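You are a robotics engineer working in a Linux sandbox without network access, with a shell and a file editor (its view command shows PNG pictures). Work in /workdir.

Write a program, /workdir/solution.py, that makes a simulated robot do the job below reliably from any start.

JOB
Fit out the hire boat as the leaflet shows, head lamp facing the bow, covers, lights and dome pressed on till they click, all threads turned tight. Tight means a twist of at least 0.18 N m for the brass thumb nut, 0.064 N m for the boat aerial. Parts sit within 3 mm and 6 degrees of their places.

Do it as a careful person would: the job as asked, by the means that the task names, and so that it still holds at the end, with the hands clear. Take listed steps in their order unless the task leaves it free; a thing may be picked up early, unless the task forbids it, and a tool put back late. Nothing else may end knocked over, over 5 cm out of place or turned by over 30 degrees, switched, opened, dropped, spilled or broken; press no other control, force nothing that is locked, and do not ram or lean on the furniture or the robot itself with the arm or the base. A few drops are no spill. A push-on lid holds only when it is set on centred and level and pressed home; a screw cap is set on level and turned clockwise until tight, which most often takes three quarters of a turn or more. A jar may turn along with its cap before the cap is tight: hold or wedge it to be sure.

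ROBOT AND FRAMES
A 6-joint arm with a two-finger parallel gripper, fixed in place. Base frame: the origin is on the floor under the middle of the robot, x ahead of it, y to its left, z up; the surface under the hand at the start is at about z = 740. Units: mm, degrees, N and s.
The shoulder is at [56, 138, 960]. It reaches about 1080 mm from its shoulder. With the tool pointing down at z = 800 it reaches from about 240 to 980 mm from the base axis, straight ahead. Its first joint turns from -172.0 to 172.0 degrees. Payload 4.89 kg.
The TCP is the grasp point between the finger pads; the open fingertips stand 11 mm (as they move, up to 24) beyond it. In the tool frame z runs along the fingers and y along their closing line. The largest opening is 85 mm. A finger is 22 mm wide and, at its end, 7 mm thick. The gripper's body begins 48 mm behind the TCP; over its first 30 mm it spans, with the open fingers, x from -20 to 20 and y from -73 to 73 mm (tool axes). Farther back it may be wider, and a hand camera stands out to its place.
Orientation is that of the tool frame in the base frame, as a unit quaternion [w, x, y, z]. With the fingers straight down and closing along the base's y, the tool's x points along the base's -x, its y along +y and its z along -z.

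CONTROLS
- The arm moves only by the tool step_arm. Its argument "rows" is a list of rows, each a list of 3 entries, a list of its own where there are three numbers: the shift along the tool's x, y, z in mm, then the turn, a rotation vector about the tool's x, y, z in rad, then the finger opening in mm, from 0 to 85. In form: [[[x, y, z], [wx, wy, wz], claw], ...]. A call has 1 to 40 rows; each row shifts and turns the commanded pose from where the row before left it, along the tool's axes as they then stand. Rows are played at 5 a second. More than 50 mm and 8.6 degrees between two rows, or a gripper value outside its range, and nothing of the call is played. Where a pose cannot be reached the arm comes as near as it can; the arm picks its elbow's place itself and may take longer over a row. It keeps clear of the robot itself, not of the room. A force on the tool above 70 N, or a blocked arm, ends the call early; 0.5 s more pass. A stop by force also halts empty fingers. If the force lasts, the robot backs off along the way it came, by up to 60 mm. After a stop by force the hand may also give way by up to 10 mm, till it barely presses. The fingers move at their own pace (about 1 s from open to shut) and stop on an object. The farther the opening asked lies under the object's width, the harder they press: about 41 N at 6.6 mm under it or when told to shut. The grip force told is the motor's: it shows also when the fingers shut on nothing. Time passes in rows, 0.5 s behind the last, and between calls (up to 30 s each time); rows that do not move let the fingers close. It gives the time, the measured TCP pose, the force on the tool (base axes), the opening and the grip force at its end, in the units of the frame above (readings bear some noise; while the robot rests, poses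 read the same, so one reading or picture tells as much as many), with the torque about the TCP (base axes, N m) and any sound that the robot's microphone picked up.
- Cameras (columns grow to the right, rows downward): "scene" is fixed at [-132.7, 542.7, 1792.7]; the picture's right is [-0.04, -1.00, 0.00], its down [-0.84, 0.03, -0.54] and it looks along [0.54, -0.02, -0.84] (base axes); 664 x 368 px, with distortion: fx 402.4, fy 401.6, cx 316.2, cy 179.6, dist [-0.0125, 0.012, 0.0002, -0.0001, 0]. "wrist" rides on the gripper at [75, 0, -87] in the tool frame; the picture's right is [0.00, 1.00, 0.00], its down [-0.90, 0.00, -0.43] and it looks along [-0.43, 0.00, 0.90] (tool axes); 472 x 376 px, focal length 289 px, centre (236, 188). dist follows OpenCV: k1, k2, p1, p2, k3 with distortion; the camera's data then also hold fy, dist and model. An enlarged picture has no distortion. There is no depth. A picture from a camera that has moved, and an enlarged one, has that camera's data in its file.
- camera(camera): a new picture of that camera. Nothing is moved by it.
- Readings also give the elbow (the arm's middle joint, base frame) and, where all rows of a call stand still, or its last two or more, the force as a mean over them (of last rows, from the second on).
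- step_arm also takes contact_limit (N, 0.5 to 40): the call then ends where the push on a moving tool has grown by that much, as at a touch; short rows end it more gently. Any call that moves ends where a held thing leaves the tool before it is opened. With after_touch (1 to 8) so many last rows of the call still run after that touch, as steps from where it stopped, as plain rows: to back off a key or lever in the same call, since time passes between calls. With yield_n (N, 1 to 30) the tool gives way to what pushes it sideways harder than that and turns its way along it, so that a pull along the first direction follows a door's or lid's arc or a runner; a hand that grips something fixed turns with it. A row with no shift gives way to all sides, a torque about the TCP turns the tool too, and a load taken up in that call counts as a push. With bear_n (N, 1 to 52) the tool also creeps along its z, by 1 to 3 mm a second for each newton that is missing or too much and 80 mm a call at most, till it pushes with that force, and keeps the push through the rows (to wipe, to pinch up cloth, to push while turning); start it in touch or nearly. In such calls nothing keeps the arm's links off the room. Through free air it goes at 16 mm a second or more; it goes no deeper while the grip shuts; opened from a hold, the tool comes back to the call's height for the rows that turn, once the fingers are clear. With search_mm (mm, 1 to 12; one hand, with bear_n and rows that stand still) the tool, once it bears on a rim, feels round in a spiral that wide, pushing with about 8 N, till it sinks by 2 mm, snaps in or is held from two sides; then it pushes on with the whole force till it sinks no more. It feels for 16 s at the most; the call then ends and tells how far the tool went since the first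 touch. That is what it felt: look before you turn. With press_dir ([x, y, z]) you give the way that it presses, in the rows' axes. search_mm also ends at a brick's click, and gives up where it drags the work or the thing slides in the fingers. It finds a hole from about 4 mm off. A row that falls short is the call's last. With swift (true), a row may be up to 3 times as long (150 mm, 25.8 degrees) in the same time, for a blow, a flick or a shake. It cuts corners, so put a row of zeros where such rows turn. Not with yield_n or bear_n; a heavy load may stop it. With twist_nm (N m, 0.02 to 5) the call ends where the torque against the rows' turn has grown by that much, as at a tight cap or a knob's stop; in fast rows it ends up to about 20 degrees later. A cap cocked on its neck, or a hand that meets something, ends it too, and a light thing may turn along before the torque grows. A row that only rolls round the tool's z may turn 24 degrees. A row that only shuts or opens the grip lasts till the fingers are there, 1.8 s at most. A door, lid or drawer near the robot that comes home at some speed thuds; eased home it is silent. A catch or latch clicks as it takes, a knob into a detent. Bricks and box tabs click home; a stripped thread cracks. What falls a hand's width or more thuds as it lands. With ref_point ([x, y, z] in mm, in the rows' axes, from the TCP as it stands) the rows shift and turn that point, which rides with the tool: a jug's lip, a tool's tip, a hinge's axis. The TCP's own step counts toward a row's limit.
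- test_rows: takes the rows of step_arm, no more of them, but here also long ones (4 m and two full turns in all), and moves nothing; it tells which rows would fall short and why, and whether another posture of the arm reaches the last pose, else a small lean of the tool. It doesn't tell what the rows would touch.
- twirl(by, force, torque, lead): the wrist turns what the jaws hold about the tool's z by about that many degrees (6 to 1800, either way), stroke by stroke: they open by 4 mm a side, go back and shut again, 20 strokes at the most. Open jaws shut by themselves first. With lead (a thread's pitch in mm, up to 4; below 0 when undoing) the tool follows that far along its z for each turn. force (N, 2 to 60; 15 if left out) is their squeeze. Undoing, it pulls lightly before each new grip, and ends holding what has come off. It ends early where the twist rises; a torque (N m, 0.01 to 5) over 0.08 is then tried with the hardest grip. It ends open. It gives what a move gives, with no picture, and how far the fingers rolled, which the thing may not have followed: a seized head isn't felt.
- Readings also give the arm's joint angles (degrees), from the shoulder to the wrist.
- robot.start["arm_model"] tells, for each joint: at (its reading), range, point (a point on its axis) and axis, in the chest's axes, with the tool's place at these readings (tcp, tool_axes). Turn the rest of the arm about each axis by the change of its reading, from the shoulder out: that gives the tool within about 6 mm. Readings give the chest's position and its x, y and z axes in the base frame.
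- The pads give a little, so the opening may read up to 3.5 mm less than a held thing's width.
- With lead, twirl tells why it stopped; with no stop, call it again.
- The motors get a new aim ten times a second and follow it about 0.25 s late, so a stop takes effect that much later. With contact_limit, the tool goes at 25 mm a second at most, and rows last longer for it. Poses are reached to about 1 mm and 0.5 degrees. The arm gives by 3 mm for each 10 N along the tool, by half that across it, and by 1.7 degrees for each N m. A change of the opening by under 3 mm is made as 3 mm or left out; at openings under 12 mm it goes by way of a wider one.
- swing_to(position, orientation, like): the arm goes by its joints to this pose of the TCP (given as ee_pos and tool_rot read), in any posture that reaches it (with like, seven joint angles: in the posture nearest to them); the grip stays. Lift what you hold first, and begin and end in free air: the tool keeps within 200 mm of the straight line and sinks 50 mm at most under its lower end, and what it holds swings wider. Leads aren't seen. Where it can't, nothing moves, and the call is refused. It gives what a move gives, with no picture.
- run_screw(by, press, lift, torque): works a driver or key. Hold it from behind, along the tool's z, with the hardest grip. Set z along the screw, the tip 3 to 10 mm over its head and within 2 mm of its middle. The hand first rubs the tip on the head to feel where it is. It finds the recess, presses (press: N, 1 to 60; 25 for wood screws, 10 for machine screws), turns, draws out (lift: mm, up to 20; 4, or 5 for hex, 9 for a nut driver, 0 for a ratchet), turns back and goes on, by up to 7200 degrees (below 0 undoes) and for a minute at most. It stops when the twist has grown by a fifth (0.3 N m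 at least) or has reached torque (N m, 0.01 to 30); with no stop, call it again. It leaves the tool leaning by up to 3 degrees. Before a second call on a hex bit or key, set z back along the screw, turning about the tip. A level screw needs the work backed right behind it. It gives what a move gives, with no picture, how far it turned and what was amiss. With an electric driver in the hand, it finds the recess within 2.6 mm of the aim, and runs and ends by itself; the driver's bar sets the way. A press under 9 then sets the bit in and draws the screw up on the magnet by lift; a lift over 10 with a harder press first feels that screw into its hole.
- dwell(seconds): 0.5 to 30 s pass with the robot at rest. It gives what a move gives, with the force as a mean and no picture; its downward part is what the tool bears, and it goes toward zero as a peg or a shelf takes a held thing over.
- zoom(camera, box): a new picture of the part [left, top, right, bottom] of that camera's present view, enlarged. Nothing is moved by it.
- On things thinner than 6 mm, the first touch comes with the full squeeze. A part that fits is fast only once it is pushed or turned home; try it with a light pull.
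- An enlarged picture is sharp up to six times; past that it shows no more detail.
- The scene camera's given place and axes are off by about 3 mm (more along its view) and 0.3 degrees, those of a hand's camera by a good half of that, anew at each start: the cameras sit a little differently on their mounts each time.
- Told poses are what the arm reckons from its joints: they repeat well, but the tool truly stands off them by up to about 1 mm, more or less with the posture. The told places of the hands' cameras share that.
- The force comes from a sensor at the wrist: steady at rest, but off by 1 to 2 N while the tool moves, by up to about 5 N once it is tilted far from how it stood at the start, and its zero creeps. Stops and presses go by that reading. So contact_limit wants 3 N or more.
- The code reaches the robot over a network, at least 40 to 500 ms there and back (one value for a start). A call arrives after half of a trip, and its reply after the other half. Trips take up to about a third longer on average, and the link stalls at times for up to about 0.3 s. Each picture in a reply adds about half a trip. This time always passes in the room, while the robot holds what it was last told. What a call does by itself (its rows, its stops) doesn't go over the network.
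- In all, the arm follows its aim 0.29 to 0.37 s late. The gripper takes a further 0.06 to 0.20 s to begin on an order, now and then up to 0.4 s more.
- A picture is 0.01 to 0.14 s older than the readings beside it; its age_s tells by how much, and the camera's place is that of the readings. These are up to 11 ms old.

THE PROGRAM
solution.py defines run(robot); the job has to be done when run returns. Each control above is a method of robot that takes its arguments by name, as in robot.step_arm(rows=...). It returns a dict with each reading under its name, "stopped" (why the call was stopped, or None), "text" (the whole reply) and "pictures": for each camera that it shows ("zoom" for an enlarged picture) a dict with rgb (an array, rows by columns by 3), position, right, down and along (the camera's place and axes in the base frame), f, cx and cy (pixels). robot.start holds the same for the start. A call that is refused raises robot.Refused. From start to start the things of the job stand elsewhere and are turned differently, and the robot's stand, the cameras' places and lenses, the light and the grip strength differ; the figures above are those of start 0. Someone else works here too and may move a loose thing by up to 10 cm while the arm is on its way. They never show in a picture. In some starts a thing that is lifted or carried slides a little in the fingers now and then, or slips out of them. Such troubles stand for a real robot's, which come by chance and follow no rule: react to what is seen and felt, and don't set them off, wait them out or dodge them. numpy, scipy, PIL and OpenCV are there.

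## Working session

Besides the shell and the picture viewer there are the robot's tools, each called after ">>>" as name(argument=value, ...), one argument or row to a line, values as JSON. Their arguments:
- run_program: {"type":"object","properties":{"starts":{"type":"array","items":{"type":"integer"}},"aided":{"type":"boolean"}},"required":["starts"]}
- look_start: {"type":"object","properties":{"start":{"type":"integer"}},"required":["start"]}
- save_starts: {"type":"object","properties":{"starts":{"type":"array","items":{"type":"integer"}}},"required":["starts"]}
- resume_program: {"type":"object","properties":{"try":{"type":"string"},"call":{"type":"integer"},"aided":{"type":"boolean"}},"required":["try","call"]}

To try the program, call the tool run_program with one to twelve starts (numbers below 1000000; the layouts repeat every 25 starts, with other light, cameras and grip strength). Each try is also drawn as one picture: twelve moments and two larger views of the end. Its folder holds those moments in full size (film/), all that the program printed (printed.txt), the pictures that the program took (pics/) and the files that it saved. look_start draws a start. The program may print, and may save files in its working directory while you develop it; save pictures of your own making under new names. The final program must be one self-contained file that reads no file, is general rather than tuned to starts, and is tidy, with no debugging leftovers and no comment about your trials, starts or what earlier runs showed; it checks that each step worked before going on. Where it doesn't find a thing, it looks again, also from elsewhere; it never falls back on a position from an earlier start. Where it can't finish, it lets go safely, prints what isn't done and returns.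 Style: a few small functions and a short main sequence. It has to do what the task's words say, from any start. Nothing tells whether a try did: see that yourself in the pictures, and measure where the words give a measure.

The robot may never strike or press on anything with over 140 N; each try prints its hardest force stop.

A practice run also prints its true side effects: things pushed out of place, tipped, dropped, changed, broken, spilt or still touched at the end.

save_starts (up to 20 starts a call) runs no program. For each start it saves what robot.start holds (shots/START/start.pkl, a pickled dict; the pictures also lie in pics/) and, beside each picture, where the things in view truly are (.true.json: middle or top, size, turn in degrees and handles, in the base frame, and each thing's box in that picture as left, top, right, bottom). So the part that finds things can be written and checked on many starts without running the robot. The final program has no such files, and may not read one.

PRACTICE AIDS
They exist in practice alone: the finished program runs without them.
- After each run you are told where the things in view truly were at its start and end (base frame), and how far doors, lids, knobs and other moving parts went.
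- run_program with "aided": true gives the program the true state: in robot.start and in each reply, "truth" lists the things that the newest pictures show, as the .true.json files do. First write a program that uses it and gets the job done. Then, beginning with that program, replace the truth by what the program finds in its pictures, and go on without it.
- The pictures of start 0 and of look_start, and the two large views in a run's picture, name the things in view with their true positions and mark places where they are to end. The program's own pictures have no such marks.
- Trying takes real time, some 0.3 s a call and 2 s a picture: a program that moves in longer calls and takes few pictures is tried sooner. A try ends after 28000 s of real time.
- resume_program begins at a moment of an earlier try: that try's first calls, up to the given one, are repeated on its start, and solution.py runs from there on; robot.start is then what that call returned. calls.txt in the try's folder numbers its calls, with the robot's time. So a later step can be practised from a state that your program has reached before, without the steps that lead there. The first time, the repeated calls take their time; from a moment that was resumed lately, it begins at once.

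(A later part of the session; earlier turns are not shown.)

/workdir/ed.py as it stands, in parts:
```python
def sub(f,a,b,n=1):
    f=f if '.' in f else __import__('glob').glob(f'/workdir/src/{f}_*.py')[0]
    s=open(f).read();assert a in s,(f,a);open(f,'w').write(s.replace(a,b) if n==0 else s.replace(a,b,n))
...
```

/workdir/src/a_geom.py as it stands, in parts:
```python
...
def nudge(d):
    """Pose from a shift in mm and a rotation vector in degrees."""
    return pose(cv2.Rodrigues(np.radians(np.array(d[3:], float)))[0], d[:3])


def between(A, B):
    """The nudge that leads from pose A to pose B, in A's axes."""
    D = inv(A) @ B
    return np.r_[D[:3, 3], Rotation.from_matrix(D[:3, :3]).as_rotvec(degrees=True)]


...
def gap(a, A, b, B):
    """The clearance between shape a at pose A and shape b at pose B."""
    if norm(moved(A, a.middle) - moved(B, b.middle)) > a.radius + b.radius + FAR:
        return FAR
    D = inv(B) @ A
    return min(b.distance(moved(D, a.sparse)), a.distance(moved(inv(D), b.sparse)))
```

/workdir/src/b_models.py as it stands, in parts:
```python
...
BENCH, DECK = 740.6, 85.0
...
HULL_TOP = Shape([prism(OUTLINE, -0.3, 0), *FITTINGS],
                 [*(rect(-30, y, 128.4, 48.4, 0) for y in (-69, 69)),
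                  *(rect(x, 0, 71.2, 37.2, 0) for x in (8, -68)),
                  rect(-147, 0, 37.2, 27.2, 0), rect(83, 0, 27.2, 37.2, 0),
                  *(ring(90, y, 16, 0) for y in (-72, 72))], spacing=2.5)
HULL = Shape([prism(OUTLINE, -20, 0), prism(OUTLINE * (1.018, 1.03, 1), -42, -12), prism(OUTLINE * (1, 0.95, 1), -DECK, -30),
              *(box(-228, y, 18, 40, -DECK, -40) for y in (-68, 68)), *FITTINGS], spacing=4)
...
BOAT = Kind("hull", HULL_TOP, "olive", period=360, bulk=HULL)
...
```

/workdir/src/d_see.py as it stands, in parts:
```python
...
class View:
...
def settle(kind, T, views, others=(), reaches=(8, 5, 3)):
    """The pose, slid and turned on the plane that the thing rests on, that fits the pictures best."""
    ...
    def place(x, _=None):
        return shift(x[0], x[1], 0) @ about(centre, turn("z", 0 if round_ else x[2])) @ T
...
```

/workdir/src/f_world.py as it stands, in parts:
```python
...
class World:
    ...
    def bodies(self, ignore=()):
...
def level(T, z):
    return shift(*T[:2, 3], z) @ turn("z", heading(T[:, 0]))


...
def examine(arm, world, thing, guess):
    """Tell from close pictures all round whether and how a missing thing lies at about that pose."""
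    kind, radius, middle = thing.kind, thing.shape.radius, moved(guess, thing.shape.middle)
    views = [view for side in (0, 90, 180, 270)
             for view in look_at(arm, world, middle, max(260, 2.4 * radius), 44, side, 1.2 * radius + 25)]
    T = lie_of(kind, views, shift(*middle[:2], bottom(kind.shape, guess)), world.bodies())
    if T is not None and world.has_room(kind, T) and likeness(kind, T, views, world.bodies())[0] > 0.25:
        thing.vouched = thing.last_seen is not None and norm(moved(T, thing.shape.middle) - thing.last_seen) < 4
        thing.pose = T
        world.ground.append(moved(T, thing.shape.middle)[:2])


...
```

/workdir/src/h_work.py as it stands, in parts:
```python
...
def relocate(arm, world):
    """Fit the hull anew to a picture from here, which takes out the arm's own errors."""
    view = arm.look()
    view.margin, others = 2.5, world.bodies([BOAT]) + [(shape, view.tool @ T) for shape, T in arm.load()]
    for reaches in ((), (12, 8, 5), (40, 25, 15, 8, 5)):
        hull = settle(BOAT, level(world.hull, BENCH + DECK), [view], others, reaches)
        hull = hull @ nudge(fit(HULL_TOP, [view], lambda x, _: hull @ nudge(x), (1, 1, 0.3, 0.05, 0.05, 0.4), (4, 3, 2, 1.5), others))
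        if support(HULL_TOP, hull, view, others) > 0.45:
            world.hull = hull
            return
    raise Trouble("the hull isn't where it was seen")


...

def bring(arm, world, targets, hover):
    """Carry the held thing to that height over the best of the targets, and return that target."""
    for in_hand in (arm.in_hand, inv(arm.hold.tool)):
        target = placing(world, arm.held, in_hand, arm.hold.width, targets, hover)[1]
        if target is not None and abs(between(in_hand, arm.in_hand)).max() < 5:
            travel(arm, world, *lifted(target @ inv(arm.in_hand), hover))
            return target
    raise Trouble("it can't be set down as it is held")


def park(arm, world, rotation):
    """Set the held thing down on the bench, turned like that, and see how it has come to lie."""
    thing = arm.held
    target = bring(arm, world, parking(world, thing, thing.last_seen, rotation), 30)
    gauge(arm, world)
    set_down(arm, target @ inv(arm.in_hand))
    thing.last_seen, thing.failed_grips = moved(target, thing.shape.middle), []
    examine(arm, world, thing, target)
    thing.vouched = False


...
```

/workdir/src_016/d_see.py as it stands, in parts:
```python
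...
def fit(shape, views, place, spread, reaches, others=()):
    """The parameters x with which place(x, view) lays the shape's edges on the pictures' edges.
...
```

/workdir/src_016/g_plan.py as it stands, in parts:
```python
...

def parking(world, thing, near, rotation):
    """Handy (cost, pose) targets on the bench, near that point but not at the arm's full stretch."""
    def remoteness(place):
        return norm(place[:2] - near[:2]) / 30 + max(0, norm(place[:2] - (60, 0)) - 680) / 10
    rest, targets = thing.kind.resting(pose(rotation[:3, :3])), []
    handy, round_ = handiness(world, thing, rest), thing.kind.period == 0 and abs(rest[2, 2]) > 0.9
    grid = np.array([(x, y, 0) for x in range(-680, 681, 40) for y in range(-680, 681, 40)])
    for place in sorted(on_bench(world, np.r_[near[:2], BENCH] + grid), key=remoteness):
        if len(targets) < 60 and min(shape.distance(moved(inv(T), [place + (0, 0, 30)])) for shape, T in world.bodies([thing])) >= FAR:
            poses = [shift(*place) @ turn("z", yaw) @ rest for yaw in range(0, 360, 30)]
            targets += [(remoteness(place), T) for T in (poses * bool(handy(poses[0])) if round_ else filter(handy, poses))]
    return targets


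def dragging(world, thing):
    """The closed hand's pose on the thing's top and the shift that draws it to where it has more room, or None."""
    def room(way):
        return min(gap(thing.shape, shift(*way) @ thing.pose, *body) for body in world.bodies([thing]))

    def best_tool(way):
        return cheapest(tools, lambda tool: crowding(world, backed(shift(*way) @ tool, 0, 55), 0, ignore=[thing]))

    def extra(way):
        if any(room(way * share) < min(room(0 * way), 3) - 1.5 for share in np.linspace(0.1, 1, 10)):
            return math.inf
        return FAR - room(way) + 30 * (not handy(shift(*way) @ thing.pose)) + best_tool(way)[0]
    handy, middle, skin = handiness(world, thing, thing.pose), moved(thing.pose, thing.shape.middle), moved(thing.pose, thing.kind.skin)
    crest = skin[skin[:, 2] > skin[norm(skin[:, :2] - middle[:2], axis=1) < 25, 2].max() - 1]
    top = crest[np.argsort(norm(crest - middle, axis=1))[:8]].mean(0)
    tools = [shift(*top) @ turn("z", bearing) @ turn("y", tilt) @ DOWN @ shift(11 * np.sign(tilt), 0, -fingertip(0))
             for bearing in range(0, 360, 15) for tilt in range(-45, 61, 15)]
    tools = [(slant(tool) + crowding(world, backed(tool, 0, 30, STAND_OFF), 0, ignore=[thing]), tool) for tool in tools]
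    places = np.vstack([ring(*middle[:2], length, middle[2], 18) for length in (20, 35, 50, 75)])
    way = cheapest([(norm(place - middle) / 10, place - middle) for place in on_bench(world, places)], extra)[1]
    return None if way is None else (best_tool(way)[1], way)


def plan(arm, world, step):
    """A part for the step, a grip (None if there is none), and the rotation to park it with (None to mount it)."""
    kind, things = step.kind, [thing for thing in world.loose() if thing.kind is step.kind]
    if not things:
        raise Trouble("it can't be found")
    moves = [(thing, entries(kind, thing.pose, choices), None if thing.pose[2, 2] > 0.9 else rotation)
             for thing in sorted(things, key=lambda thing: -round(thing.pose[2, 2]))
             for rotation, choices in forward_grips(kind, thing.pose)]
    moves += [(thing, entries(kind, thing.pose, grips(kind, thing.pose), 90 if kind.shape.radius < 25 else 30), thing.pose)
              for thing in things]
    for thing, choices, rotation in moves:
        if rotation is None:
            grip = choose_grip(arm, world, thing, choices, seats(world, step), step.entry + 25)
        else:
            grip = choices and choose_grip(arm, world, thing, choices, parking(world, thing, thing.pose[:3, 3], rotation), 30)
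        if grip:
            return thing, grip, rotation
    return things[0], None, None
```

```bash
cd /workdir; cat dbg.py; cat ed.py; cat lib.py; cat lg.sh sm.sh sq.py
```

```text
# development only: logging, overlays, checkpoints
import pickle,time,traceback,os
np.set_printoptions(precision=1,suppress=True,linewidth=200)
LOG=open('log.txt','w',buffering=1);N=[0];T0=time.time();CUR={}
def log(*a): print(f'[{N[0]}]',*a,file=LOG)
STD=('clock','ee_pos','tool_rot','contact_force','torque:','gripper_','joint','elbow','chest')
class Spy:
    def __init__(s,r): s.r=r;s.start=r.start;s.Refused=r.Refused
    def __getattr__(s,n):
        def f(**k):
            N[0]+=1;rep=getattr(s.r,n)(**k);CUR['clock']=rep.get('clock') or CUR.get('clock')
            if rep.get('truth') is not None and n in('camera','zoom'): CUR['truth']=rep['truth']
            if n in('camera','zoom'): return rep
            CUR['w']=(CUR.get('w',[])+[rep['gripper_width']])[-3:]
            o={a:b for a,b in k.items() if a!='rows'};ex=[l for l in rep['text'].split('\n') if not l.startswith(STD+('mean force',)) and l.strip()]
            if 'press_dir' in o: del o['press_dir']
            if (o and n!='dwell' and (rep['stopped'] or list(o)!=['contact_limit'] or CUR.get('tool') is not None)) or ex or rep['stopped']:
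                z=f"dz={rep['ee_pos'][2]-CUR['tool'][2,3]:.1f}" if CUR.get('tool') is not None else ''
                log('   ',n,o,z,'F',rep['contact_force'],'M',rep['torque'],'w',rep['gripper_width'],'|',rep['stopped'] and rep['stopped'].replace('the force on the tool changed by as much as was asked; the commanded pose now lies on the row','CONTACT@').split('@')[0],'|',' / '.join(l for l in ex if not (rep['stopped'] and rep['stopped'] in l))[:400])
            return rep
        return f
def overlay(name,v,items):
    im=np.ascontiguousarray(v.rgb[...,::-1]).astype(np.uint8)
    for sh,T,oth in items:
        for a in v.edges(sh,T,oth,700)[1].round().astype(int): im[a[1],a[0]]=(255,255,0)
    os.makedirs('ov',exist_ok=True);cv2.imwrite(f'ov/{N[0]:04d}_{name}.png',im)
def keep(name,v,*a):
    os.makedirs('dat',exist_ok=True);p=dict(rgb=v.rgb.astype(np.uint8),position=v.told[:3,3],right=v.told[:3,0],down=v.told[:3,1],along=v.told[:3,2],f=v.focal,cx=v.centre[0]+.5,cy=v.centre[1]+.5)
    pickle.dump((p,inv(v.told)@v.camera,*a),open(f'dat/{N[0]:04d}_{name}.pkl','wb'))
def wrapf(name,after=None,before=None):
    f=globals()[name]
    def g(*a,**k):
        b=before(*a,**k) if before else None
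        try: r=f(*a,**k)
        except Trouble as e:
            if name!='do_step' and not hasattr(e,'x'): e.x=1;log(' !!',name,e,'w',CUR.get('w'))
            raise
        if after: after(r,b,*a,**k)
        return r
    globals()[name]=g
_look=Arm.look
def look(s,*a,**k): CUR['view']=_look(s,*a,**k);return CUR['view']
Arm.look=look
def a_gauge(r,b,arm,world,*also):
    v=CUR['view'];k=arm.held.kind;P=shift(0,0,fingertip(arm.width)-8);d=between(P,arm.in_hand@inv(b)@P);su=support(k.shape,v.tool@arm.in_hand,v)
    if also or abs(d).max()>.8 or su<.6: log('  gauge'+'*'*len(also),d,f'sup {su:.2f} w {arm.width}')
    overlay('hand',v,[(k.shape,v.tool@arm.in_hand,())]);keep('hand',v,k.name,b,arm.in_hand,arm.width,bool(also))
wrapf('gauge',a_gauge,lambda arm,*a:arm.in_hand)
def a_lamp(r,b,arm,world): log('  lamp flipped' if abs(between(b,arm.in_hand)).max()>90 else '  lamp kept',round(support(Shape(LENSES),CUR['view'].tool@arm.in_hand,CUR['view']),2))
wrapf('face_lamp',a_lamp,lambda arm,w:arm.in_hand)
def cls(T): return 'up' if T[2,2]>.9 else 'top' if T[2,2]<-.9 else ('x' if abs(T[2,0])>.7 else 'y')
NAMES={'hopper':'bait hopper','power pack':'boat power pack','green light':'green side','red light':'red side'}
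def truly(t,c):
    tr=[x for x in CUR.get('truth') or [] if NAMES.get(t.kind.name,t.kind.name) in x['name']]
    if not tr: return ''
    x=min(tr,key=lambda x:norm(c-x['centre']));return f"true d{norm(c-x['centre']):.0f} tilt{x['tilt']}"
def pk(v): return (dict(rgb=v.rgb.astype(np.uint8),position=v.told[:3,3],right=v.told[:3,0],down=v.told[:3,1],along=v.told[:3,2],f=v.focal,cx=v.centre[0]+.5,cy=v.centre[1]+.5),inv(v.told)@v.camera)
_lie=lie_of
def lie_of(kind,views,area,others):
    T=_lie(kind,views,area,others);CUR['lie']=(len(views),-1 if T is None else likeness(kind,T,views,others)[0])
    os.makedirs('dat',exist_ok=True);pickle.dump((kind.name,[pk(v) for v in views],area,T),open(f'dat/{N[0]:04d}_lie.pkl','wb'));return T
def a_exam(r,b,arm,world,t,guess):
    g=moved(guess,t.shape.middle)
    if t.pose is None: log('  examine',t.kind.name,'NOT THERE',g,'n%d like %.2f'%CUR['lie'],truly(t,g))
    else: c=moved(t.pose,t.shape.middle);log('  examine',t.kind.name,cls(t.pose),f'off {norm(c-g):.0f}','n%d like %.2f'%CUR['lie'],truly(t,c),'vouched'*bool(t.vouched))
wrapf('examine',a_exam)
wrapf('drag',lambda r,b,arm,world,t:log('  dragged'))
wrapf('seated',lambda r,b,*a:None if r and N[0]-b<3 else log('  seated?',r,N[0]-b),lambda *a:N[0])
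def a_search(r,b,arm,world,k):
    if N[0]>b: log('  searched',N[0]-b,'calls; missing',[t.kind.name for t in world.missing()])
wrapf('search',a_search,lambda *a:N[0])
def a_rel(r,b,arm,world,*a):
    v=CUR['view'];o=world.bodies([BOAT])+[(s,v.tool@T) for s,T in arm.load()]
    d=between(b,world.hull);su=support(HULL_TOP,world.hull,v,o)
    if abs(d).max()>.6 or su<.65: log('  hull',d,f'sup {su:.2f}')
    keep('hull',v,world.hull);overlay('hull',v,[(HULL_TOP,world.hull,o)])
wrapf('relocate',a_rel,lambda arm,world,*a:world.hull)
def a_conf(r,b,arm,world,t):
    v=CUR['view'];(abs(between(b,t.pose)).max()>3) and log('  confirm',between(b,t.pose),f'like {likeness(t.kind,t.pose,[v],world.bodies([t]))[0]:.2f}');overlay('see',v,[(t.kind.shape,t.pose,())]);keep('see',v,t.kind.name,t.pose)
wrapf('confirm',a_conf,lambda arm,world,t:t.pose)
def a_plan(r,b,arm,world,step):
    t,g,rot=r;CUR['tool']=None;log(f'{t.kind.name} {cls(t.pose)} at',t.pose[:3,3].round(),'drag' if g is None else ('mount' if rot is None else 'haul' if rot is t.pose else 'right')+f' tilt {lean(g.tool):.0f} w {g.width} cost {g.cost} skew {g.skew}',f'clock {CUR.get("clock")} real {time.time()-T0:.0f}')
    os.makedirs('ck',exist_ok=True);pickle.dump((arm.correction,arm.opening,world.hull,world.card,world.area,world.ground,[(t.pose,t.seat,t.last_seen) for t in world.things]),open(f'ck/p{N[0]}.pkl','wb'))
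    if g is not None and CUR.pop('arm_drop',0): CUR['drop']=RNG.uniform(*DROP[1:])
wrapf('plan',a_plan)
wrapf('lower',None,lambda arm,tool,*a:CUR.update(tool=tool))
wrapf('survey',lambda r,b,arm,world:log('survey missing',[t.kind.name for t in world.missing()]))
wrapf('pick');wrapf('park')
def save(arm,world,step):
    os.makedirs('ck',exist_ok=True);i=STEPS.index(step)
    pickle.dump((arm.correction,arm.opening,world.hull,world.card,world.area,world.ground,[(t.pose,t.seat,t.last_seen) for t in world.things]),open(f'ck/{i}.pkl','wb'));log('== step',i,'begins after call',N[0]);CUR['drop']=None;CUR['arm_drop']=RNG.random()<DROP[0];CUR['lost']=0
wrapf('do_step',None,save)
import random
RNG=random.Random()
_follow=Arm.follow
def follow(s,poses,pace=48,**o):
    if not s.held: CUR['carried']=0
    if s.held and CUR.get('drop') and not o:
        rows=[];last=s.tool;k=None
        for t in poses:
            d=between(last,t);c=max(1,math.ceil(max(norm(d[:3])/pace,norm(d[3:])/8.4)))
            for j in range(c):
                st=between(nudge(d*j/c),nudge(d*(j+1)/c));CUR['carried']+=norm(st[:3])
                if k is None and CUR['carried']>CUR['drop']: k=len(rows)
                rows.append([st[:3].tolist(),np.radians(st[3:]).tolist(),0. if k is None else min(85.,s.width+30)])
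            last=t
        if k is not None and k<37:
            log('  FORCED DROP after',round(CUR['drop']));CUR['drop']=None
            r=s.robot.step_arm(rows=rows[:k+3]);s.opening=rows[k][2];r['stopped']='the held thing left the tool';s.note(r)
    return _follow(s,poses,pace,**o)
Arm.follow=follow
_run=run
def run(robot):
    robot=Spy(robot);RNG.seed(int(np.asarray(robot.start['pictures']['wrist']['rgb']).sum()))
    try:
        if RESUME:
            N[0]=RESUME[2]
            arm,world=Arm(robot),World()
            arm.correction,arm.opening,world.hull,world.card,world.area,world.ground,P=pickle.load(open(f'/workdir/runs/{RESUME[0]}/ck/{RESUME[1]}.pkl','rb'))
            for t,p in zip(world.things,P): t.pose,t.seat,t.last_seen=p
            for step in STEPS[RESUME[1]:]: do_step(arm,world,step)
        else:
            del STEPS_END[:]
            _run(robot)
    except Exception: log(''.join(l for l in traceback.format_exc().splitlines(True) if '^^' not in l and 'in g' not in l and 'r=f(' not in l)[-700:]);print('EXC')
    log('end clock',CUR.get('clock'),'real',time.time()-T0)
STEPS_END=[]
class Skip(Exception): pass
_plan=plan
def plan(*a):
    try: return _plan(*a)
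    except Trouble:
        CUR['lost']+=1
        if DROP[0] and CUR['lost']>0: raise Skip('not found')
        raise
_do=do_step
def do_step(arm,world,step):
    i=STEPS.index(step)
    if i in ONLY and not (i in NEEDS and NEEDS[i] in CUR.setdefault('failed',[])):
        try: return _do(arm,world,step)
        except (Trouble,Skip) as e:
            if arm.held or not DROP[0]: raise
            log('GAVE UP',e)
            for t in world.missing():
                if t.kind is step.kind and sum(u.seat is not None for u in world.things)<=i: t.seat=shift(0,0,-2000);break
    CUR.setdefault('failed',[]).append(i)
NEEDS={6:4,7:5,9:8,10:9,11:9,18:8}
_tighten=tighten
def tighten(arm,twist):
    if TWIRL: return _tighten(arm,twist)
    let_go(arm);withdraw(arm)
def sub(f,a,b,n=1):
    f=f if '.' in f else __import__('glob').glob(f'/workdir/src/{f}_*.py')[0]
    s=open(f).read();assert a in s,(f,a);open(f,'w').write(s.replace(a,b) if n==0 else s.replace(a,b,n))
def cut(f,a,b,new):
    f=f if '.' in f else __import__('glob').glob(f'/workdir/src/{f}_*.py')[0]
    s=open(f).read();i=s.index(a);j=len(s) if b is None else s.index(b,i+1);open(f,'w').write(s[:i]+new+s[j:])
# offline access to the sources
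import os;os.environ["OMP_NUM_THREADS"]=os.environ["OPENBLAS_NUM_THREADS"]="1"
import glob,pickle,json,time,sys
for _f in ['/workdir/src/head.py']+sorted(glob.glob('/workdir/src/[a-z]_*.py')): exec(compile(open(_f).read(),_f,'exec'))
from mont import mont
np.set_printoptions(precision=2,suppress=True,linewidth=170)
def survey(s): return pickle.load(open(glob.glob(f'/workdir/runs/00[78]_start{s}/views.pkl')[0],'rb'))
def start(s): return pickle.load(open(f'/workdir/shots/{s}/start.pkl','rb'))
def truth(s): return json.load(open(f'/workdir/shots/{s}/pics/000_scene.true.json'))['things']
def loadpic(f):
    d=json.load(open(f[:-4]+'.json'));d={k:(np.array(v) if isinstance(v,list) else v) for k,v in d.items()}
    d['rgb']=cv2.imread(f)[...,::-1].copy();return d
def bgr(v,sc=1): return cv2.resize(np.ascontiguousarray(v.rgb[...,::-1]).astype(np.uint8),None,fx=sc,fy=sc,interpolation=cv2.INTER_CUBIC)
def draw(im,v,shape,T,sc=1,col=(255,255,0),others=()):
    u=v.edges(shape,T,others,2000)[1]
    for a in ((u+.5)*sc-.5).round().astype(int):
        if 0<=a[0]<im.shape[1] and 0<=a[1]<im.shape[0]: im[a[1],a[0]]=col
    return im
def world_of(s,upto=0):
    w=World();w.hull,w.card,w.area,P=pickle.load(open(f'/workdir/tmp/det{s}.pkl','rb'))
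    for i,(t,T) in enumerate(zip(w.things,P)):
        if T is not None: w.ground.append(moved(T,t.shape.corners)[:,:2])
        if i<upto: t.seat=shift(*STEPS[i].seat)
        else: t.pose=T
    return w
def why(w,tool,opening,ignore=()):
    q=joints_for(tool)
    if q is None: return 'reach'
    f,wr,tool=arm_frames(q);names={id(k.bulk):k.name for k in globals().values() if isinstance(k,Kind)};names.update({id(HULL):'hull',id(LEAFLET):'leaflet',id(WALL):'wall',id(STAND):'stand'})
    B=[(f'hand{i}',Shape([so.corners],spacing=5),tool) for i,so in enumerate(hand(round(opening)).solids)]+[('wrist',WRIST,wr),('fore',FOREARM,f)]
    r=[(moved(T,sh.corners)[:,2].min()-BENCH,n,'bench') for n,sh,T in B]+[(gap(sh,T,*b),n,names[id(b[0])]) for n,sh,T in B for b in w.bodies(ignore)]
    return ' '.join(f'{n}-{m}:{d:.1f}' for d,n,m in sorted(r)[:3])
def ck(run,i):
    w=World();corr,op,w.hull,w.card,w.area,w.ground,P=pickle.load(open(f'/workdir/runs/{run}/ck/{i}.pkl','rb'))[:7]
    for t,p in zip(w.things,P): t.pose,t.seat,t.last_seen=p
    return w,corr
def dat(run,n):
    d=pickle.load(open(glob.glob(f'/workdir/runs/{run}/dat/{n:04d}_*.pkl')[0],'rb'));return (View(d[0],d[1]),*d[2:])
def drops(pat='014_*'):
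    for f in sorted(glob.glob(f'/workdir/runs/{pat}/drop/*.pkl')):
        d=pickle.load(open(f,'rb'));d['id']=f.split('/')[-3].split('start')[1]+'/'+f[-8:-4];yield d
def views_of(d,k): return [View(p,c,[(hand(round(d['width'])),np.eye(4))]) for p,c in d[k]]
def crop(v,c,r,n=200):
    u=v.project(c);k=r*v.focal/norm(c-v.eye);s=n/2/k
    return cv2.warpAffine(bgr(v),np.array([[s,0,n/2-s*u[0]],[0,s,n/2-s*u[1]]]),(n,n),flags=cv2.INTER_CUBIC)
KINDS={k.name:k for k in list(globals().values()) if isinstance(k,Kind)}
#!/bin/bash
# lg.sh run from to: compact log between calls
awk -v a=$2 -v b=$3 '{n=substr($1,2,length($1)-2)+0; if(n>=a&&n<=b)print}' runs/$1/log.txt | grep -v "== step" | sed -e "s/step_arm //; s/'//g; s/; the commanded pose is now the measured one//; s/| None |/|/; s/stopped in row/row/; s/ M \[[^]]*\]//; s/  */ /g; s/contact_limit/cl/; s/the tool went since the first touch/went/; s/it sank and bears again, or is held from two sides/SANK/;s/the twist at the wrist rose to the torque asked for/TWIST/; s/, force: 20//; s/, lead: 0.8//" | cut -c1-170
#!/bin/bash
# sm.sh run [from to]: only the unusual lines of a log
./lg.sh $1 ${2:-0} ${3:-99999} | grep -v -e "gauge\* .*sup 0.[789]" -e "{cl: [35]}.*CONTACT" -e "bear_n: \(1\|16\|24\|32\)}" -e " up at .* mount " -e " hull \[.*sup 0.[789]" -e "searched [0-9][0-9]\? calls; missing \[\]" -e "} w .*| heard: thud$" -e "dragged" -e "bear_n: 6}" | sed -e 's/ clock.*//; s/ F \[[^]]*\]//; s/it slipped out of the fingers/SLIP/' | cut -c1-130
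import sys,re
last=None;n=0
seen={}
for l in sys.stdin:
    l=l.rstrip().replace('examine','ex').replace(' vouched','').replace('something isnt where it was seen','MOVED').replace('FORCED DROP after','DROP').replace(' skew 0','')
    l=re.sub(r' w \[.*','',l)
    key=re.sub(r'[-\d.]+','',l);key=re.sub(r'true.*','',key).strip();key=re.sub(r' +','',key)
    seen[key]=seen.get(key,0)+1
    if seen[key]<=3 or 'DROP' in l or 'gauge' in l: print(l)
print('repeats:',{k:v for k,v in seen.items() if v>3 and 'DROP' not in k and 'gauge' not in k})
```

```bash
cd /workdir; for f in c4.py p1.py p3.py u6.py u8.py t9.py; do echo "## $f"; cat $f; done; ls runs
```

```text
## c4.py
from lib import *
cal=pickle.load(open('tmp/cal.pkl','rb'));TP=pickle.load(open('tmp/poses.pkl','rb'))
for s in map(int,sys.argv[1:]):
    H,E=cal[s];v=View(start(s)['pictures']['scene']);V=[View(p,E,[(hand(85),np.eye(4))]) for k,p in survey(s)][3:];t0=time.time()
    w=World();w.hull=H;w.area=level(H,BENCH)@turn('z',180*(H[:2,1]@H[:2,3]<0))
    w.card=best_match(CARD,[v],w.area,(1400,900),w.bodies(),.33);B=best_match(BOAT,[v],shift(0,0,825),(2200,2200),(),.45);print(round(likeness(BOAT,B,[v])[0],2),round(likeness(CARD,w.card,[v],w.bodies([CARD]))[0],2),end=' ')
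    w.card=settle(CARD,w.card,V,w.bodies([CARD]),(25,15,8,4))
    spot(w,V)
    err=lambda k,T:min([norm(U[:2,3]-T[:2,3]) for n,U in TP[s] if n==k.name],default=-1)
    print(s,round(time.time()-t0,1),[t.kind.name for t in w.missing()],' '.join(f'{t.kind.name.split()[-1][:3]}{likeness(t.kind,t.pose,V,w.bodies([t]))[0]*100:.0f}'+('!!' if err(t.kind,t.pose)>3 else '') for t in w.loose()))
    ims=[]
    for v in V:
        im=bgr(v,1.3)
        for t in w.loose(): draw(im,v,t.shape,t.pose,1.3)
        draw(im,v,CARD.shape,w.card,1.3,(0,0,255));ims.append(im)
    mont(ims,f'tmp/d{s}.png',3)
    pickle.dump((w.hull,w.card,w.area,[t.pose for t in w.things]),open(f'tmp/det{s}.pkl','wb'))
## p1.py
from lib import *
class A: joints=np.zeros(6)
for s in map(int,sys.argv[1:]):
    w=world_of(s);out=[]
    for st in STEPS:
        for n in range(5):
            t0=time.time()
            try: t,g,rot=plan(A,w,st)
            except Trouble as e:
                out.append(f'{st.kind.name} NONE {time.time()-t0:.0f}s');t=next((t for t in w.loose() if t.kind is st.kind),None);break
            if g is None: e=dragging(w,t);out.append(f'{t.kind.name} drag {e and e[1]}');t.pose=shift(*e[1])@t.pose;continue
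            c,o=opening_for(w,t,g)
            if rot is not None or lean(g.tool)>1 or c>3 or time.time()-t0>3: out.append(f'{t.kind.name[-6:]}{"" if rot is None else " H" if rot is t.pose else " U"} t{lean(g.tool):.0f} sk{norm(between(g.tool,g.entry)[3:]):.0f} o{o-g.width:.0f}/{c:.0f} {time.time()-t0:.0f}s')
            if rot is None: break
            T=placing(w,t,inv(g.tool),g.width,parking(w,t,t.pose[:3,3],rot),30)[1];out[-1]+=f' d{norm(T[:2,3]-t.pose[:2,3]):.0f}';t.pose=T
        if t: t.pose=None;t.seat=shift(*st.seat)
    print(s,'|'.join(out),flush=True)
## p3.py
# planner on random falls: p3.py seed count
from p2 import *
def case(seed):
    rng=np.random.default_rng(seed);s=int(rng.integers(12));i=int(rng.integers(19));w=world_of(s,i);th=w.things[i];K=th.kind
    if th.pose is None: return None
    was=th.pose[:2,3].copy();th.pose=None;L=K.landings()
    if K is COWL: L=L[:1]
    if K in (MOTOR,AERIAL,GREEN,RED): L=L[1:2]
    if K in (HOPPER,HANDLE): L=[T for T in L if abs(T[2,0])<.5 and T[2,2]>-.5]
    for _ in range(500):
        p=was+(w.hull[:2,3]-was)*rng.uniform(0,.5)+rng.normal(0,50,2);T=shift(*p,BENCH)@turn('z',rng.uniform(0,360))@L[rng.integers(len(L))]
        if min(gap(K.shape,T,*b) for b in w.bodies())>0 and moved(inv(w.area),T[:3,3])[1]>-235: th.pose=T;w.ground.append(moved(T,K.shape.middle)[:2]);return s,i,w,th
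if __name__=='__main__':
  for seed in range(int(sys.argv[1]),int(sys.argv[2])):
    c=case(seed)
    if not c: continue
    s,i,w,th=c;g=min(gap(th.shape,th.pose,*b) for b in w.bodies([th]));t0=time.time();ok,o=play(w,th)
    print(seed,th.kind.name[-6:],f'g{g:.0f}',o,'' if ok else 'FAIL',flush=True)
## u6.py
from lib import *
# all examine sets again with the present code
import multiprocessing as mp
def cls(T): return 'none' if T is None else 'up' if T[2,2]>.9 else 'top' if T[2,2]<-.9 else ('x' if abs(T[2,0])>.7 else 'y')
def job(a):
    r,n,line=a
    name,vs,area,T=pickle.load(open(f'runs/{r}/dat/{n:04d}_lie.pkl','rb'));k=KINDS[name]
    p=max([int(f[1:-4]) for f in os.listdir(f'runs/{r}/ck') if f[0]=='p' and int(f[1:-4])<n] or [0])
    w,c=ck(r,f'p{p}' if p else 0)
    m=area[:3,3];o=[(s,B) for s,B in w.bodies() if s is not k.bulk and norm((moved(B,s.middle)-m)[:2])>25 or s is HULL]
    views=[View(p,cc,[(hand(50),np.eye(4))]) for p,cc in vs]
    if abs(area[2,3]-740)<.1: area=shift(0,0,.6)@area
    P=lie_of(k,views,area,o);l=-1 if P is None else likeness(k,P,views,o)[0]
    same=P is not None and T is not None and cls(P)==cls(T) and norm(P[:3,2]-T[:3,2])<.3
    return r,n,name,cls(T),cls(P),same,l,line
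jobs=[]
for r in sorted(glob.glob('runs/'+sys.argv[1])):
    seen=collections.Counter()
    for l in open(r+'/log.txt'):
        if 'examine' in l:
            key=re.sub(r'[-\d.]+','',l).replace(' ','');seen[key]+=1
            if seen[key]<=2: jobs.append((r[5:],int(l[1:l.index(']')]),l.strip()))
R=mp.Pool(2).map(job,jobs);pickle.dump(R,open('tmp/u6.pkl','wb'))
for r,n,name,a,b,same,l,line in R:
    if (l>.15 if 'NOT' in line else not same or l<.45): print(r[-2:],n,name,a,'->',b,'%.2f'%l,'|',re.sub(r'.*like','',line),'NOT'*('NOT' in line))
print(len(R),np.percentile([x[6] for x in R if 'NOT' not in x[7]],[0,5,25,50]))
## u8.py
from lib import *
import multiprocessing as mp
def job(f):
    r=f.split('/')[1];n=int(f.split('/')[-1][:4])
    p=max([int(g[1:-4]) for g in os.listdir(f'runs/{r}/ck') if g[0]=='p' and int(g[1:-4])<n])
    w,c=ck(r,f'p{p}');v,H=dat(r,n)
    h=[g for g in sorted(glob.glob(f'runs/{r}/dat/*_hand.pkl')) if n-3<int(g.split('/')[-1][:4])<n]
    if not h: return None
    _,name,_,ih,width,_=dat(r,int(h[-1].split('/')[-1][:4]));k=KINDS[name]
    v.screens=[(hand(round(width)),v.tool)];v.margin=2.5;w.hull=H
    o=w.bodies([BOAT])+[(k.bulk,v.tool@ih)]
    N=v.edges(HULL_TOP,H,o,5000)[2];weak=np.linalg.eigvalsh(N.T@N)[0]
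    seat=moved(inv(H),(v.tool@ih)[:3,3]);seat[2]=0
    out=[];H0=level(H,825)
    for pr in ((1,1,.3,.05,.05,.4),(1.5,1.5,1,.15,.15,.4),(2,2,2,.3,.3,.6)):
        P=H0@nudge(fit(HULL_TOP,[v],lambda x,_:H0@nudge(x),pr,(4,3,2,1.5),o));out.append((support(HULL_TOP,P,v,o),*(moved(P,seat)-moved(H,seat))))
    return r[-2:],n,name,weak,len(N),np.array(out)
fs=[f for f in sorted(glob.glob('runs/016_*/dat/*_hull.pkl'))]
R=[x for x in mp.Pool(2).map(job,fs) if x];pickle.dump(R,open('tmp/u8.pkl','wb'))
A=np.array([x[5] for x in R]);print(len(R),'support',np.percentile(A[:,:,0],[1,10,50],axis=0).T,'\nshift rms',np.sqrt((A[:,:,1:]**2).mean(0)))
for nm in KINDS:
    W=[x[3] for x in R if x[2]==nm]
    if W: print(nm,np.percentile(W,[0,25,50,100]).round())
for x in R:
    if x[5][1,0]<.68 or abs(x[5][1,1:3]).max()>.8: print(*x[:3],round(x[3]),x[4],x[5][:,0],x[5][1,1:],x[5][2,1:])
## t9.py
from lib import *
R=collections.defaultdict(list)
for f in sorted(glob.glob('runs/01[34]_start*/dat/*_seat.pkl')):
    d=pickle.load(open(f,'rb'));K=KINDS[d[2]];T=d[3];run=f.split('/')[1];n=int(f.split('/')[-1][:4])
    i=max(int(m[2]) for m in re.finditer(r'\[(\d+)\] == step (\d+)',open(f'runs/{run}/log.txt').read()) if int(m[1])<n)
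    w,_=ck(run,i);w.hull=w.hull if K.period==0 else w.hull
    v=View(d[0],d[1],[(hand(round(released(K.holds[0][1]))),np.eye(4))]);o=[b for b in w.bodies() if b[0] is not K.bulk or norm(b[1][:2,3]-w.hull[:2,3])<230 and b[1][2,3]>790]
    x=fit(K.shape,[v],lambda x,_:shift(*x)@T,(1,1,1),(3,2,1.5,1),o);s=support(K.shape,shift(*x)@T,v,o)
    U=shift(0,0,-8)@T;y=fit(K.shape,[v],lambda x,_:shift(*x)@U,(1,1,1),(3,2,1.5,1),o);s2=support(K.shape,shift(*y)@U,v,o)
    R[K.name].append([norm(x),x[2],s,norm(y),s2])
for k,r in R.items(): r=np.array(r);print(f'{k:17s} off {r[:,0].max():.1f} z {np.median(r[:,1]):.1f} sup {np.sort(r[:,2])[:3]} | 8mm high passes {((r[:,3]<4.5)&(r[:,4]>.4)).mean():.2f} sup {np.median(r[:,4]):.2f}')
002_start1
003_start0
004_start0
005_start0
006_start0
007_start1
007_start3
008_start0
008_start10
008_start11
008_start2
008_start4
008_start5
008_start6
008_start7
008_start8
008_start9
009_start0
010_start0
011_start0
012_start0
013_start1
013_start2
013_start3
013_start4
013_start5
013_start6
014_start0
014_start1
014_start10
014_start11
014_start2
014_start3
014_start4
014_start5
014_start6
014_start7
014_start8
014_start9
015_start1
015_start11
015_start5
015_start8
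015_start9
016_start25
016_start26
016_start27
016_start28
016_start29
016_start30
016_start31
016_start32
```

```bash
cd /workdir; grep -h -e "!!" -e "GAVE UP" runs/016_*/log.txt | sed 's/^\[[0-9]*\] *//; s/ w \[.*//' | sort | uniq -c | sort -rn; grep -n "set down as" runs/016_*/log.txt | head -20
```

```text
     17 !! confirm something isn't where it was seen
     13 !! park it slipped out of the fingers
      8 !! relocate the hull isn't where it was seen
      7 GAVE UP too many tries
      7 !! park it can't be set down as it is held
      6 GAVE UP not found
      6 !! plan it can't be found
      6 !! drag there is no way to take it
      3 !! pick the fingers did not close on it
      1 GAVE UP there is no way to take it
      1 !! pick the fingers met something
      1 !! pick stopped on the way
      1 !! pick it slipped out of the fingers
runs/016_start30/log.txt:385:[2251]  !! park it can't be set down as it is held w [35.3, 35.3, 35.3]
runs/016_start30/log.txt:386:[2251]  !! park it can't be set down as it is held w [35.3, 35.3, 35.3]
runs/016_start30/log.txt:387:[2251]  !! park it can't be set down as it is held w [35.3, 35.3, 35.3]
runs/016_start30/log.txt:388:[2251]  !! park it can't be set down as it is held w [35.3, 35.3, 35.3]
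runs/016_start30/log.txt:389:[2251]  !! park it can't be set down as it is held w [35.3, 35.3, 35.3]
runs/016_start30/log.txt:390:[2251]  !! park it can't be set down as it is held w [35.3, 35.3, 35.3]
runs/016_start30/log.txt:391:[2251]  !! park it can't be set down as it is held w [35.3, 35.3, 35.3]
```

```bash
cd /workdir; ./lg.sh 016_start30 2190 2260 | tail -32; grep -n "isn't where it was seen" runs/016_*/log.txt | grep relocate | cut -c1-100
```

```text
[2200] {cl: 5} dz=25.6 F [2.1, -1.0, 1.7] w 0.0 | row 9: CONTACT | 
[2201] {bear_n: 30} dz=23.4 F [-9.6, -5.3, 28.7] w 0.0 | heard: snap
[2202] {bear_n: 1} dz=23.9 F [1.7, -1.2, 1.4] w 0.0 | 
[2206] hull [-2. 0.8 -0.1 0. 0. 0.8] sup 0.74
[2207] dome up at [969. 76. 740.] mount tilt 15 w 36 cost 6 skew 0 clock 5100.8 real 6370
[2218] gauge* [ 1.3 -0.5 -1.5 0. -0. -0. ] sup 0.94 w 35.3
[2222] gauge [-1.3 -0. 1.2 -0. -0. 0. ] sup 0.66 w 35.3
[2223] hull [-1.6 1.6 -0.2 0. -0.1 -0.2] sup 0.85
[2226] gauge [-3.9 -0.5 -1.9 0. 6.6 -0. ] sup 0.71 w 35.3
[2230] gauge [-5.3 -0. -2.2 -0. 11.4 0. ] sup 0.47 w 35.3
[2231] hull [-0.8 1.1 0. 0. 0. 0.3] sup 0.84
[2234] gauge [ 7.4 0.1 -0.8 0. 1.8 -0. ] sup 0.53 w 35.3
[2237] {cl: 5} dz=15.7 F [0.9, -5.1, -0.5] w 35.3 | row 3: CONTACT | 
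[2238] {bear_n: 10, search_mm: 3.5} dz=12.0 F [4.1, -4.4, -0.4] w 35.3 | row 5: SANK | went: [-2.5, -2.3, -3.9]
[2239] {bear_n: 1} dz=11.9 F [0.8, -2.0, 2.1] w 35.3 | 
[2240] {cl: 5} dz=11.9 F [1.1, -1.7, -0.2] w 35.3 | row 3: CONTACT | 
[2241] {bear_n: 10, search_mm: 3.5} dz=10.8 F [5.3, -0.1, 5.0] w 35.3 | went: [-0.8, 1.9, -0.8]
[2242] {bear_n: 1} dz=10.8 F [5.3, 0.7, 0.7] w 35.3 | 
[2243] {cl: 5} dz=10.8 F [3.8, -1.0, -0.2] w 35.3 | row 3: CONTACT | 
[2246] gauge [-1.7 -1.3 -4.8 0. 7.3 -0. ] sup 0.79 w 35.3
[2247] hull [-1.1 -1.3 -0. -0. 0. 0.7] sup 0.46
[2250] gauge [ 2.1 -0.1 -2.8 0. 0. -0. ] sup 0.44 w 35.3
[2251] !! relocate the hull isnt where it was seen w [35.3, 35.3, 35.3]
[2251] !! park it cant be set down as it is held w [35.3, 35.3, 35.3]
[2251] !! park it cant be set down as it is held w [35.3, 35.3, 35.3]
[2251] !! park it cant be set down as it is held w [35.3, 35.3, 35.3]
[2251] !! park it cant be set down as it is held w [35.3, 35.3, 35.3]
[2251] !! park it cant be set down as it is held w [35.3, 35.3, 35.3]
[2251] !! park it cant be set down as it is held w [35.3, 35.3, 35.3]
[2251] !! park it cant be set down as it is held w [35.3, 35.3, 35.3]
[2252] {cl: 7} dz=11.1 F [0.9, -1.3, 0.3] w 35.3 | row 3: CONTACT | 
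[2256] end clock 5211.4 real 6719.568378448486
runs/016_start30/log.txt:384:[2251]  !! relocate the hull isn't where it was seen w [35.3, 35.3, 35.
runs/016_start31/log.txt:130:[764]  !! relocate the hull isn't where it was seen w [54.0, 54.0, 54.0
runs/016_start32/log.txt:18:[143]  !! relocate the hull isn't where it was seen w [36.0, 36.0, 36.0]
runs/016_start32/log.txt:26:[206]  !! relocate the hull isn't where it was seen w [36.0, 36.0, 36.0]
runs/016_start32/log.txt:32:[241]  !! relocate the hull isn't where it was seen w [36.0, 36.0, 36.0]
runs/016_start32/log.txt:40:[291]  !! relocate the hull isn't where it was seen w [36.0, 36.0, 36.0]
runs/016_start32/log.txt:45:[326]  !! relocate the hull isn't where it was seen w [36.0, 36.0, 36.0]
runs/016_start32/log.txt:50:[361]  !! relocate the hull isn't where it was seen w [36.0, 36.0, 36.0]
```

```bash
cd /workdir; cat > tmp/e.py <<'E'
import sys;sys.path.insert(0,'/workdir')
from ed import *
sub('h','''    for reaches in ((), (12, 8, 5), (40, 25, 15, 8, 5)):
        hull = settle(BOAT, level(world.hull, BENCH + DECK), [view], others, reaches)
        hull = hull @ nudge(fit(HULL_TOP, [view], lambda x, _: hull @ nudge(x), (1, 1, 0.3, 0.05, 0.05, 0.4), (4, 3, 2, 1.5), others))
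''','''    for reaches in ((), (12, 8, 5), (40, 25, 15, 8, 5)):
        hull = settle(BOAT, level(world.hull, BENCH + DECK), [view], others, reaches)
        spread = np.array((1.5, 1.5, 1, 0.15, 0.15, 0.4)) * (2 if reaches else 1)
        hull = hull @ nudge(fit(HULL_TOP, [view], lambda x, _: hull @ nudge(x), spread, (4, 3, 2, 1.5), others))
''')
sub('h','''def bring(arm, world, targets, hover):
    """Carry the held thing to that height over the best of the targets, and return that target."""
''','''def bring(arm, world, targets, hover, leeway):
    """Carry the held thing to that height over the best of the targets, and return that target.

    Where it has slid in the fingers by less than the leeway, the room for the grip as planned will do.
    """
''')
sub('h','abs(between(in_hand, arm.in_hand)).max() < 5:','abs(between(in_hand, arm.in_hand)).max() < leeway:')
sub('h','parking(world, thing, thing.last_seen, rotation), 30)','parking(world, thing, thing.last_seen, rotation), 30, 25)')
sub('h','bring(arm, world, targets, hover)\n    for _ in range(3)','bring(arm, world, targets, hover, 5)\n    for _ in range(3)')
sub('f','world.bodies())[0] > 0.25:','world.bodies())[0] > 0.3:')
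sub('g','''def parking(world, thing, near, rotation):
    """Handy (cost, pose) targets on the bench, near that point but not at the arm's full stretch."""
    def remoteness(place):
        return norm(place[:2] - near[:2]) / 30 + max(0, norm(place[:2] - (60, 0)) - 680) / 10
''','''def stretch(place):
    """The cost of a place that lies far out in the arm's reach."""
    return max(0, norm(place[:2] - (60, 0)) - 680) / 10


def parking(world, thing, near, rotation):
    """Handy (cost, pose) targets on the bench near that point."""
    def remoteness(place):
        return norm(place[:2] - near[:2]) / 30 + stretch(place)
''')
sub('g','for length in (20, 35, 50, 75)])','for length in (20, 35, 50, 75, 110)])')
sub('g','[(norm(place - middle) / 10, place - middle) for','[(norm(place - middle) / 10 + 2 * stretch(place), place - middle) for')
sub('g','''    for thing, choices, rotation in moves:
        if rotation is None:
''','''    for thing, choices, rotation in moves:
        if gap(thing.shape, thing.pose, HULL, world.hull) < -1.5:
            continue
        if rotation is None:
''')
E
python3 tmp/e.py; cat p2.py; (python3 c4.py 0 1 2 3 4 5 > tmp/c4a.txt & python3 c4.py 6 7 8 9 10 11 > tmp/c4b.txt; wait); cat tmp/c4a.txt tmp/c4b.txt
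```

```text
# planner on fallen parts: p2.py mode kinds...
from t6 import *
class A: joints=np.zeros(6)
def play(w,th,verbose=True):
    st=STEPS[w.things.index(th)];out=[];keep=[(t,t.kind) for t in w.loose() if t.kind is th.kind and t is not th]
    for t,k in keep: t.kind=CARD
    ok=False
    for n in range(6):
        t0=time.time();t,g,rot=plan(A,w,st);c0=cls(t.pose)
        if g is None:
            e=dragging(w,t)
            if e is None: out.append(f'{c0}:NONE');break
            t.pose=shift(*e[1])@t.pose;out.append(f'{c0}:drag{norm(e[1]):.0f}/{lean(e[0]):.0f}')
        elif rot is None: out.append(f'M{round(lean(g.tool)) or ""}');ok=True;break
        else:
            out.append(f'{c0}:{"H" if rot is t.pose else "U"}{lean(g.tool):.0f}'+(f's{g.skew}' if g.skew else ''))
            t.pose=placing(w,t,inv(g.tool),g.width,parking(w,t,t.pose[:3,3],rot),30)[1]
        if time.time()-t0>8: out[-1]+=f'({time.time()-t0:.0f}s)'
    for t,k in keep: t.kind=k
    return ok,' '.join(out)
if __name__=='__main__':
  for d in drops():
    t=d['truth'];f=f"tmp/lie_{d['id'].replace('/','_')}.pkl"
    if not any(a in d['kind'] for a in sys.argv[1:]) or not os.path.exists(f) or t['foot_top_z'][0]>750: continue
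    w=world_d(d);th=w.things[d['index']];th.pose=pickle.load(open(f,'rb'))
    for i,o in enumerate(w.things[:d['index']]): o.pose,o.seat=None,shift(*STEPS[i].seat)
    ok,s=play(w,th)
    if s!='M' and (not ok or len(s.split())>3 or '(' in s or 'drag' in s or 'top' in s or th.kind in (HOPPER,HANDLE,AERIAL)): print(d['id'],d['kind'][-6:],s,'' if ok else 'FAIL',flush=True)
0.71 0.7 0 51.7 [] pac85 pac84 con70 rec59 mot47 mot43 cov84 cov80 cow79!! han78 nut91 nut90 aer53 hop85 hop72 lam86 lig65 lig67 dom98
0.77 0.62 1 53.3 [] pac82 pac77 con74 rec60 mot43 mot42 cov82 cov77 cow85!! han76 nut89 nut85 aer50 hop82 hop69 lam72 lig42 lig67 dom92
0.76 0.56 2 43.5 [] pac93 pac91 con77 rec66 mot64 mot48 cov90 cov81 cow67!! han83 nut92 nut91 aer56 hop86 hop80 lam94 lig48 lig73 dom94
0.73 0.52 3 47.0 [] pac90 pac88 con82 rec62 mot62 mot53 cov93 cov86 cow71!! han76 nut92 nut88 aer60 hop91 hop81 lam89 lig70 lig67 dom93
0.74 0.6 4 50.8 [] pac76 pac75 con67 rec63 mot40 mot38 cov84 cov76 cow76!! han80 nut86 nut83 aer42 hop82 hop76 lam89 lig67 lig57 dom86
0.73 0.47 5 49.6 [] pac89 pac87 con81 rec69 mot51 mot49 cov87 cov80 cow83!! han89 nut91 nut89 aer74 hop90 hop73 lam82 lig67 lig61 dom97
0.76 0.59 6 55.0 [] pac86 pac85 con78 rec63 mot56 mot46 cov86 cov85 cow75!! han81 nut92 nut89 aer51 hop88 hop82 lam82 lig62 lig69 dom92
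0.77 0.58 7 46.0 [] pac86 pac82 con83 rec64 mot59 mot47 cov84 cov81 cow71!! han83 nut89 nut53 aer54 hop85 hop76 lam80 lig69 lig68 dom87
0.72 0.45 8 42.8 [] pac81 pac80 con79 rec61 mot64 mot40 cov84 cov83 cow87!! han81 nut90 nut87 aer59 hop84 hop84 lam90 lig63 lig67 dom89
0.76 0.51 9 51.9 [] pac91 pac81 con76 rec66 mot56 mot54 cov89 cov79 cow85!! han69 nut90 nut90 aer55 hop88 hop79 lam97 lig61 lig54 dom94
0.73 0.56 10 54.8 [] pac74 pac67 con74 rec63 mot55 mot39 cov81 cov81 cow60!! han72 nut85 nut83 aer50 hop79 hop76 lam73 lig56 lig43 dom94
0.73 0.45 11 47.7 [] pac86 pac83 con83 rec62 mot54 mot49 cov82 cov75 cow85!! han73 nut90 nut88 aer55 hop89 hop88 lam92 lig60 lig71 dom92
```

```bash
cd /workdir; (python3 p1.py 0 1 2 3 4 5 > tmp/a.txt & python3 p1.py 6 7 8 9 10 11 > tmp/b.txt; wait); cat tmp/a.txt tmp/b.txt
```

```text
0  cover t0 sk75 o20/3 1s| cover t0 sk60 o20/3 1s|cowl t0 sk0 o12/3 0s| light H t90 sk0 o20/0 3s d202| light U t60 sk0 o20/1 0s d0| light H t105 sk0 o20/0 2s d242| light U t60 sk0 o20/1 0s d0|dome H t30 sk0 o20/1 5s d330
1 ceiver H t30 sk0 o20/0 2s d342| cover t0 sk60 o20/3 1s| cover t0 sk75 o20/3 1s|cowl drag [-22.5  -26.81   0.  ]| light H t90 sk0 o12/3 3s d156| light U t60 sk0 o20/1 0s d40| light H t90 sk0 o20/1 6s d312| light U t60 sk0 o20/1 0s d0
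2  cover t0 sk75 o20/3 1s| cover t0 sk75 o20/3 1s|d lamp t15 sk0 o20/0 0s| light U t60 sk0 o20/1 0s d89| light H t90 sk0 o20/0 1s d14| light U t60 sk0 o20/1 0s d0
3 r pack H t45 sk0 o15/0 1s d482|ceiver t15 sk0 o20/0 1s| cover t0 sk45 o20/3 1s| cover t0 sk90 o20/3 1s|hopper H t30 sk0 o20/0 4s d312|d lamp t15 sk0 o20/1 1s| light U t60 sk0 o20/1 0s d57| light H t90 sk45 o36/1 4s d14| light U t60 sk0 o20/1 0s d40
4 r pack t15 sk0 o20/0 1s|roller t0 sk0 o7/8 1s| cover t0 sk30 o20/3 1s| cover t0 sk60 o20/3 1s|cowl t0 sk0 o12/4 0s|d lamp t15 sk0 o20/0 0s| light H t105 sk0 o20/0 3s d267| light U t60 sk0 o20/1 0s d0| light H t90 sk0 o7/8 3s d104| light U t60 sk0 o20/1 0s d0
5 r pack t15 sk0 o20/0 0s|ceiver H t0 sk0 o12/5 2s d200| cover t0 sk45 o20/3 1s| cover t0 sk0 o20/3 1s|cowl drag [-30.31 -17.5    0.  ]|mb nut H t15 sk45 o20/1 19s d312| light H t120 sk45 o35/1 4s d344| light U t60 sk0 o20/1 0s d0| light H t90 sk0 o20/0 2s d265| light U t60 sk0 o20/1 0s d0|dome t15 sk0 o20/0 10s
6  cover t0 sk135 o20/3 1s| cover t0 sk165 o20/3 1s|cowl t15 sk0 o12/4 1s|d lamp t15 sk0 o20/0 0s| light H t90 sk0 o20/0 3s d177| light U t60 sk0 o20/1 0s d40| light H t90 sk0 o20/0 4s d119| light U t60 sk0 o20/1 0s d40
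7  motor t15 sk60 o20/0 0s| cover t0 sk75 o20/3 1s| cover t0 sk75 o20/3 1s|handle t0 sk0 o20/4 0s| light U t60 sk0 o20/1 0s d40| light U t60 sk0 o20/1 0s d57
8 r pack t15 sk0 o20/0 1s|ceiver H t30 sk0 o20/0 3s d362| cover t0 sk165 o20/3 1s| cover t0 sk60 o20/3 1s|cowl drag [  0. -35.   0.]| light H t105 sk0 o20/0 1s d294| light U t60 sk0 o20/1 0s d0| light U t60 sk0 o20/1 0s d57|dome t15 sk0 o20/0 3s
9 r pack t0 sk0 o7/7 2s|r pack H t30 sk0 o15/0 2s d322| motor t15 sk45 o20/0 5s| cover t0 sk60 o20/3 1s| cover t0 sk75 o20/3 1s|cowl drag [-12.86 -15.32   0.  ]| light U t60 sk0 o20/1 0s d160| light U t60 sk0 o20/1 0s d0
10  motor t15 sk45 o20/0 2s| cover t0 sk75 o20/3 1s| cover t0 sk60 o20/3 1s| light H t105 sk0 o20/0 1s d257| light U t60 sk0 o20/1 0s d0| light H t90 sk0 o20/0 3s d210| light U t60 sk0 o20/1 0s d0
11 power pack drag [-95.26 -55.     0.  ]|r pack t15 sk0 o20/0 0s| cover t0 sk75 o20/3 1s| cover t0 sk75 o20/3 1s|cowl drag [-11.97 -32.89   0.  ]| light H t90 sk0 o20/0 3s d75| light U t60 sk0 o20/1 0s d40| light U t60 sk0 o20/1 0s d0|dome t15 sk15 o20/0 5s
```

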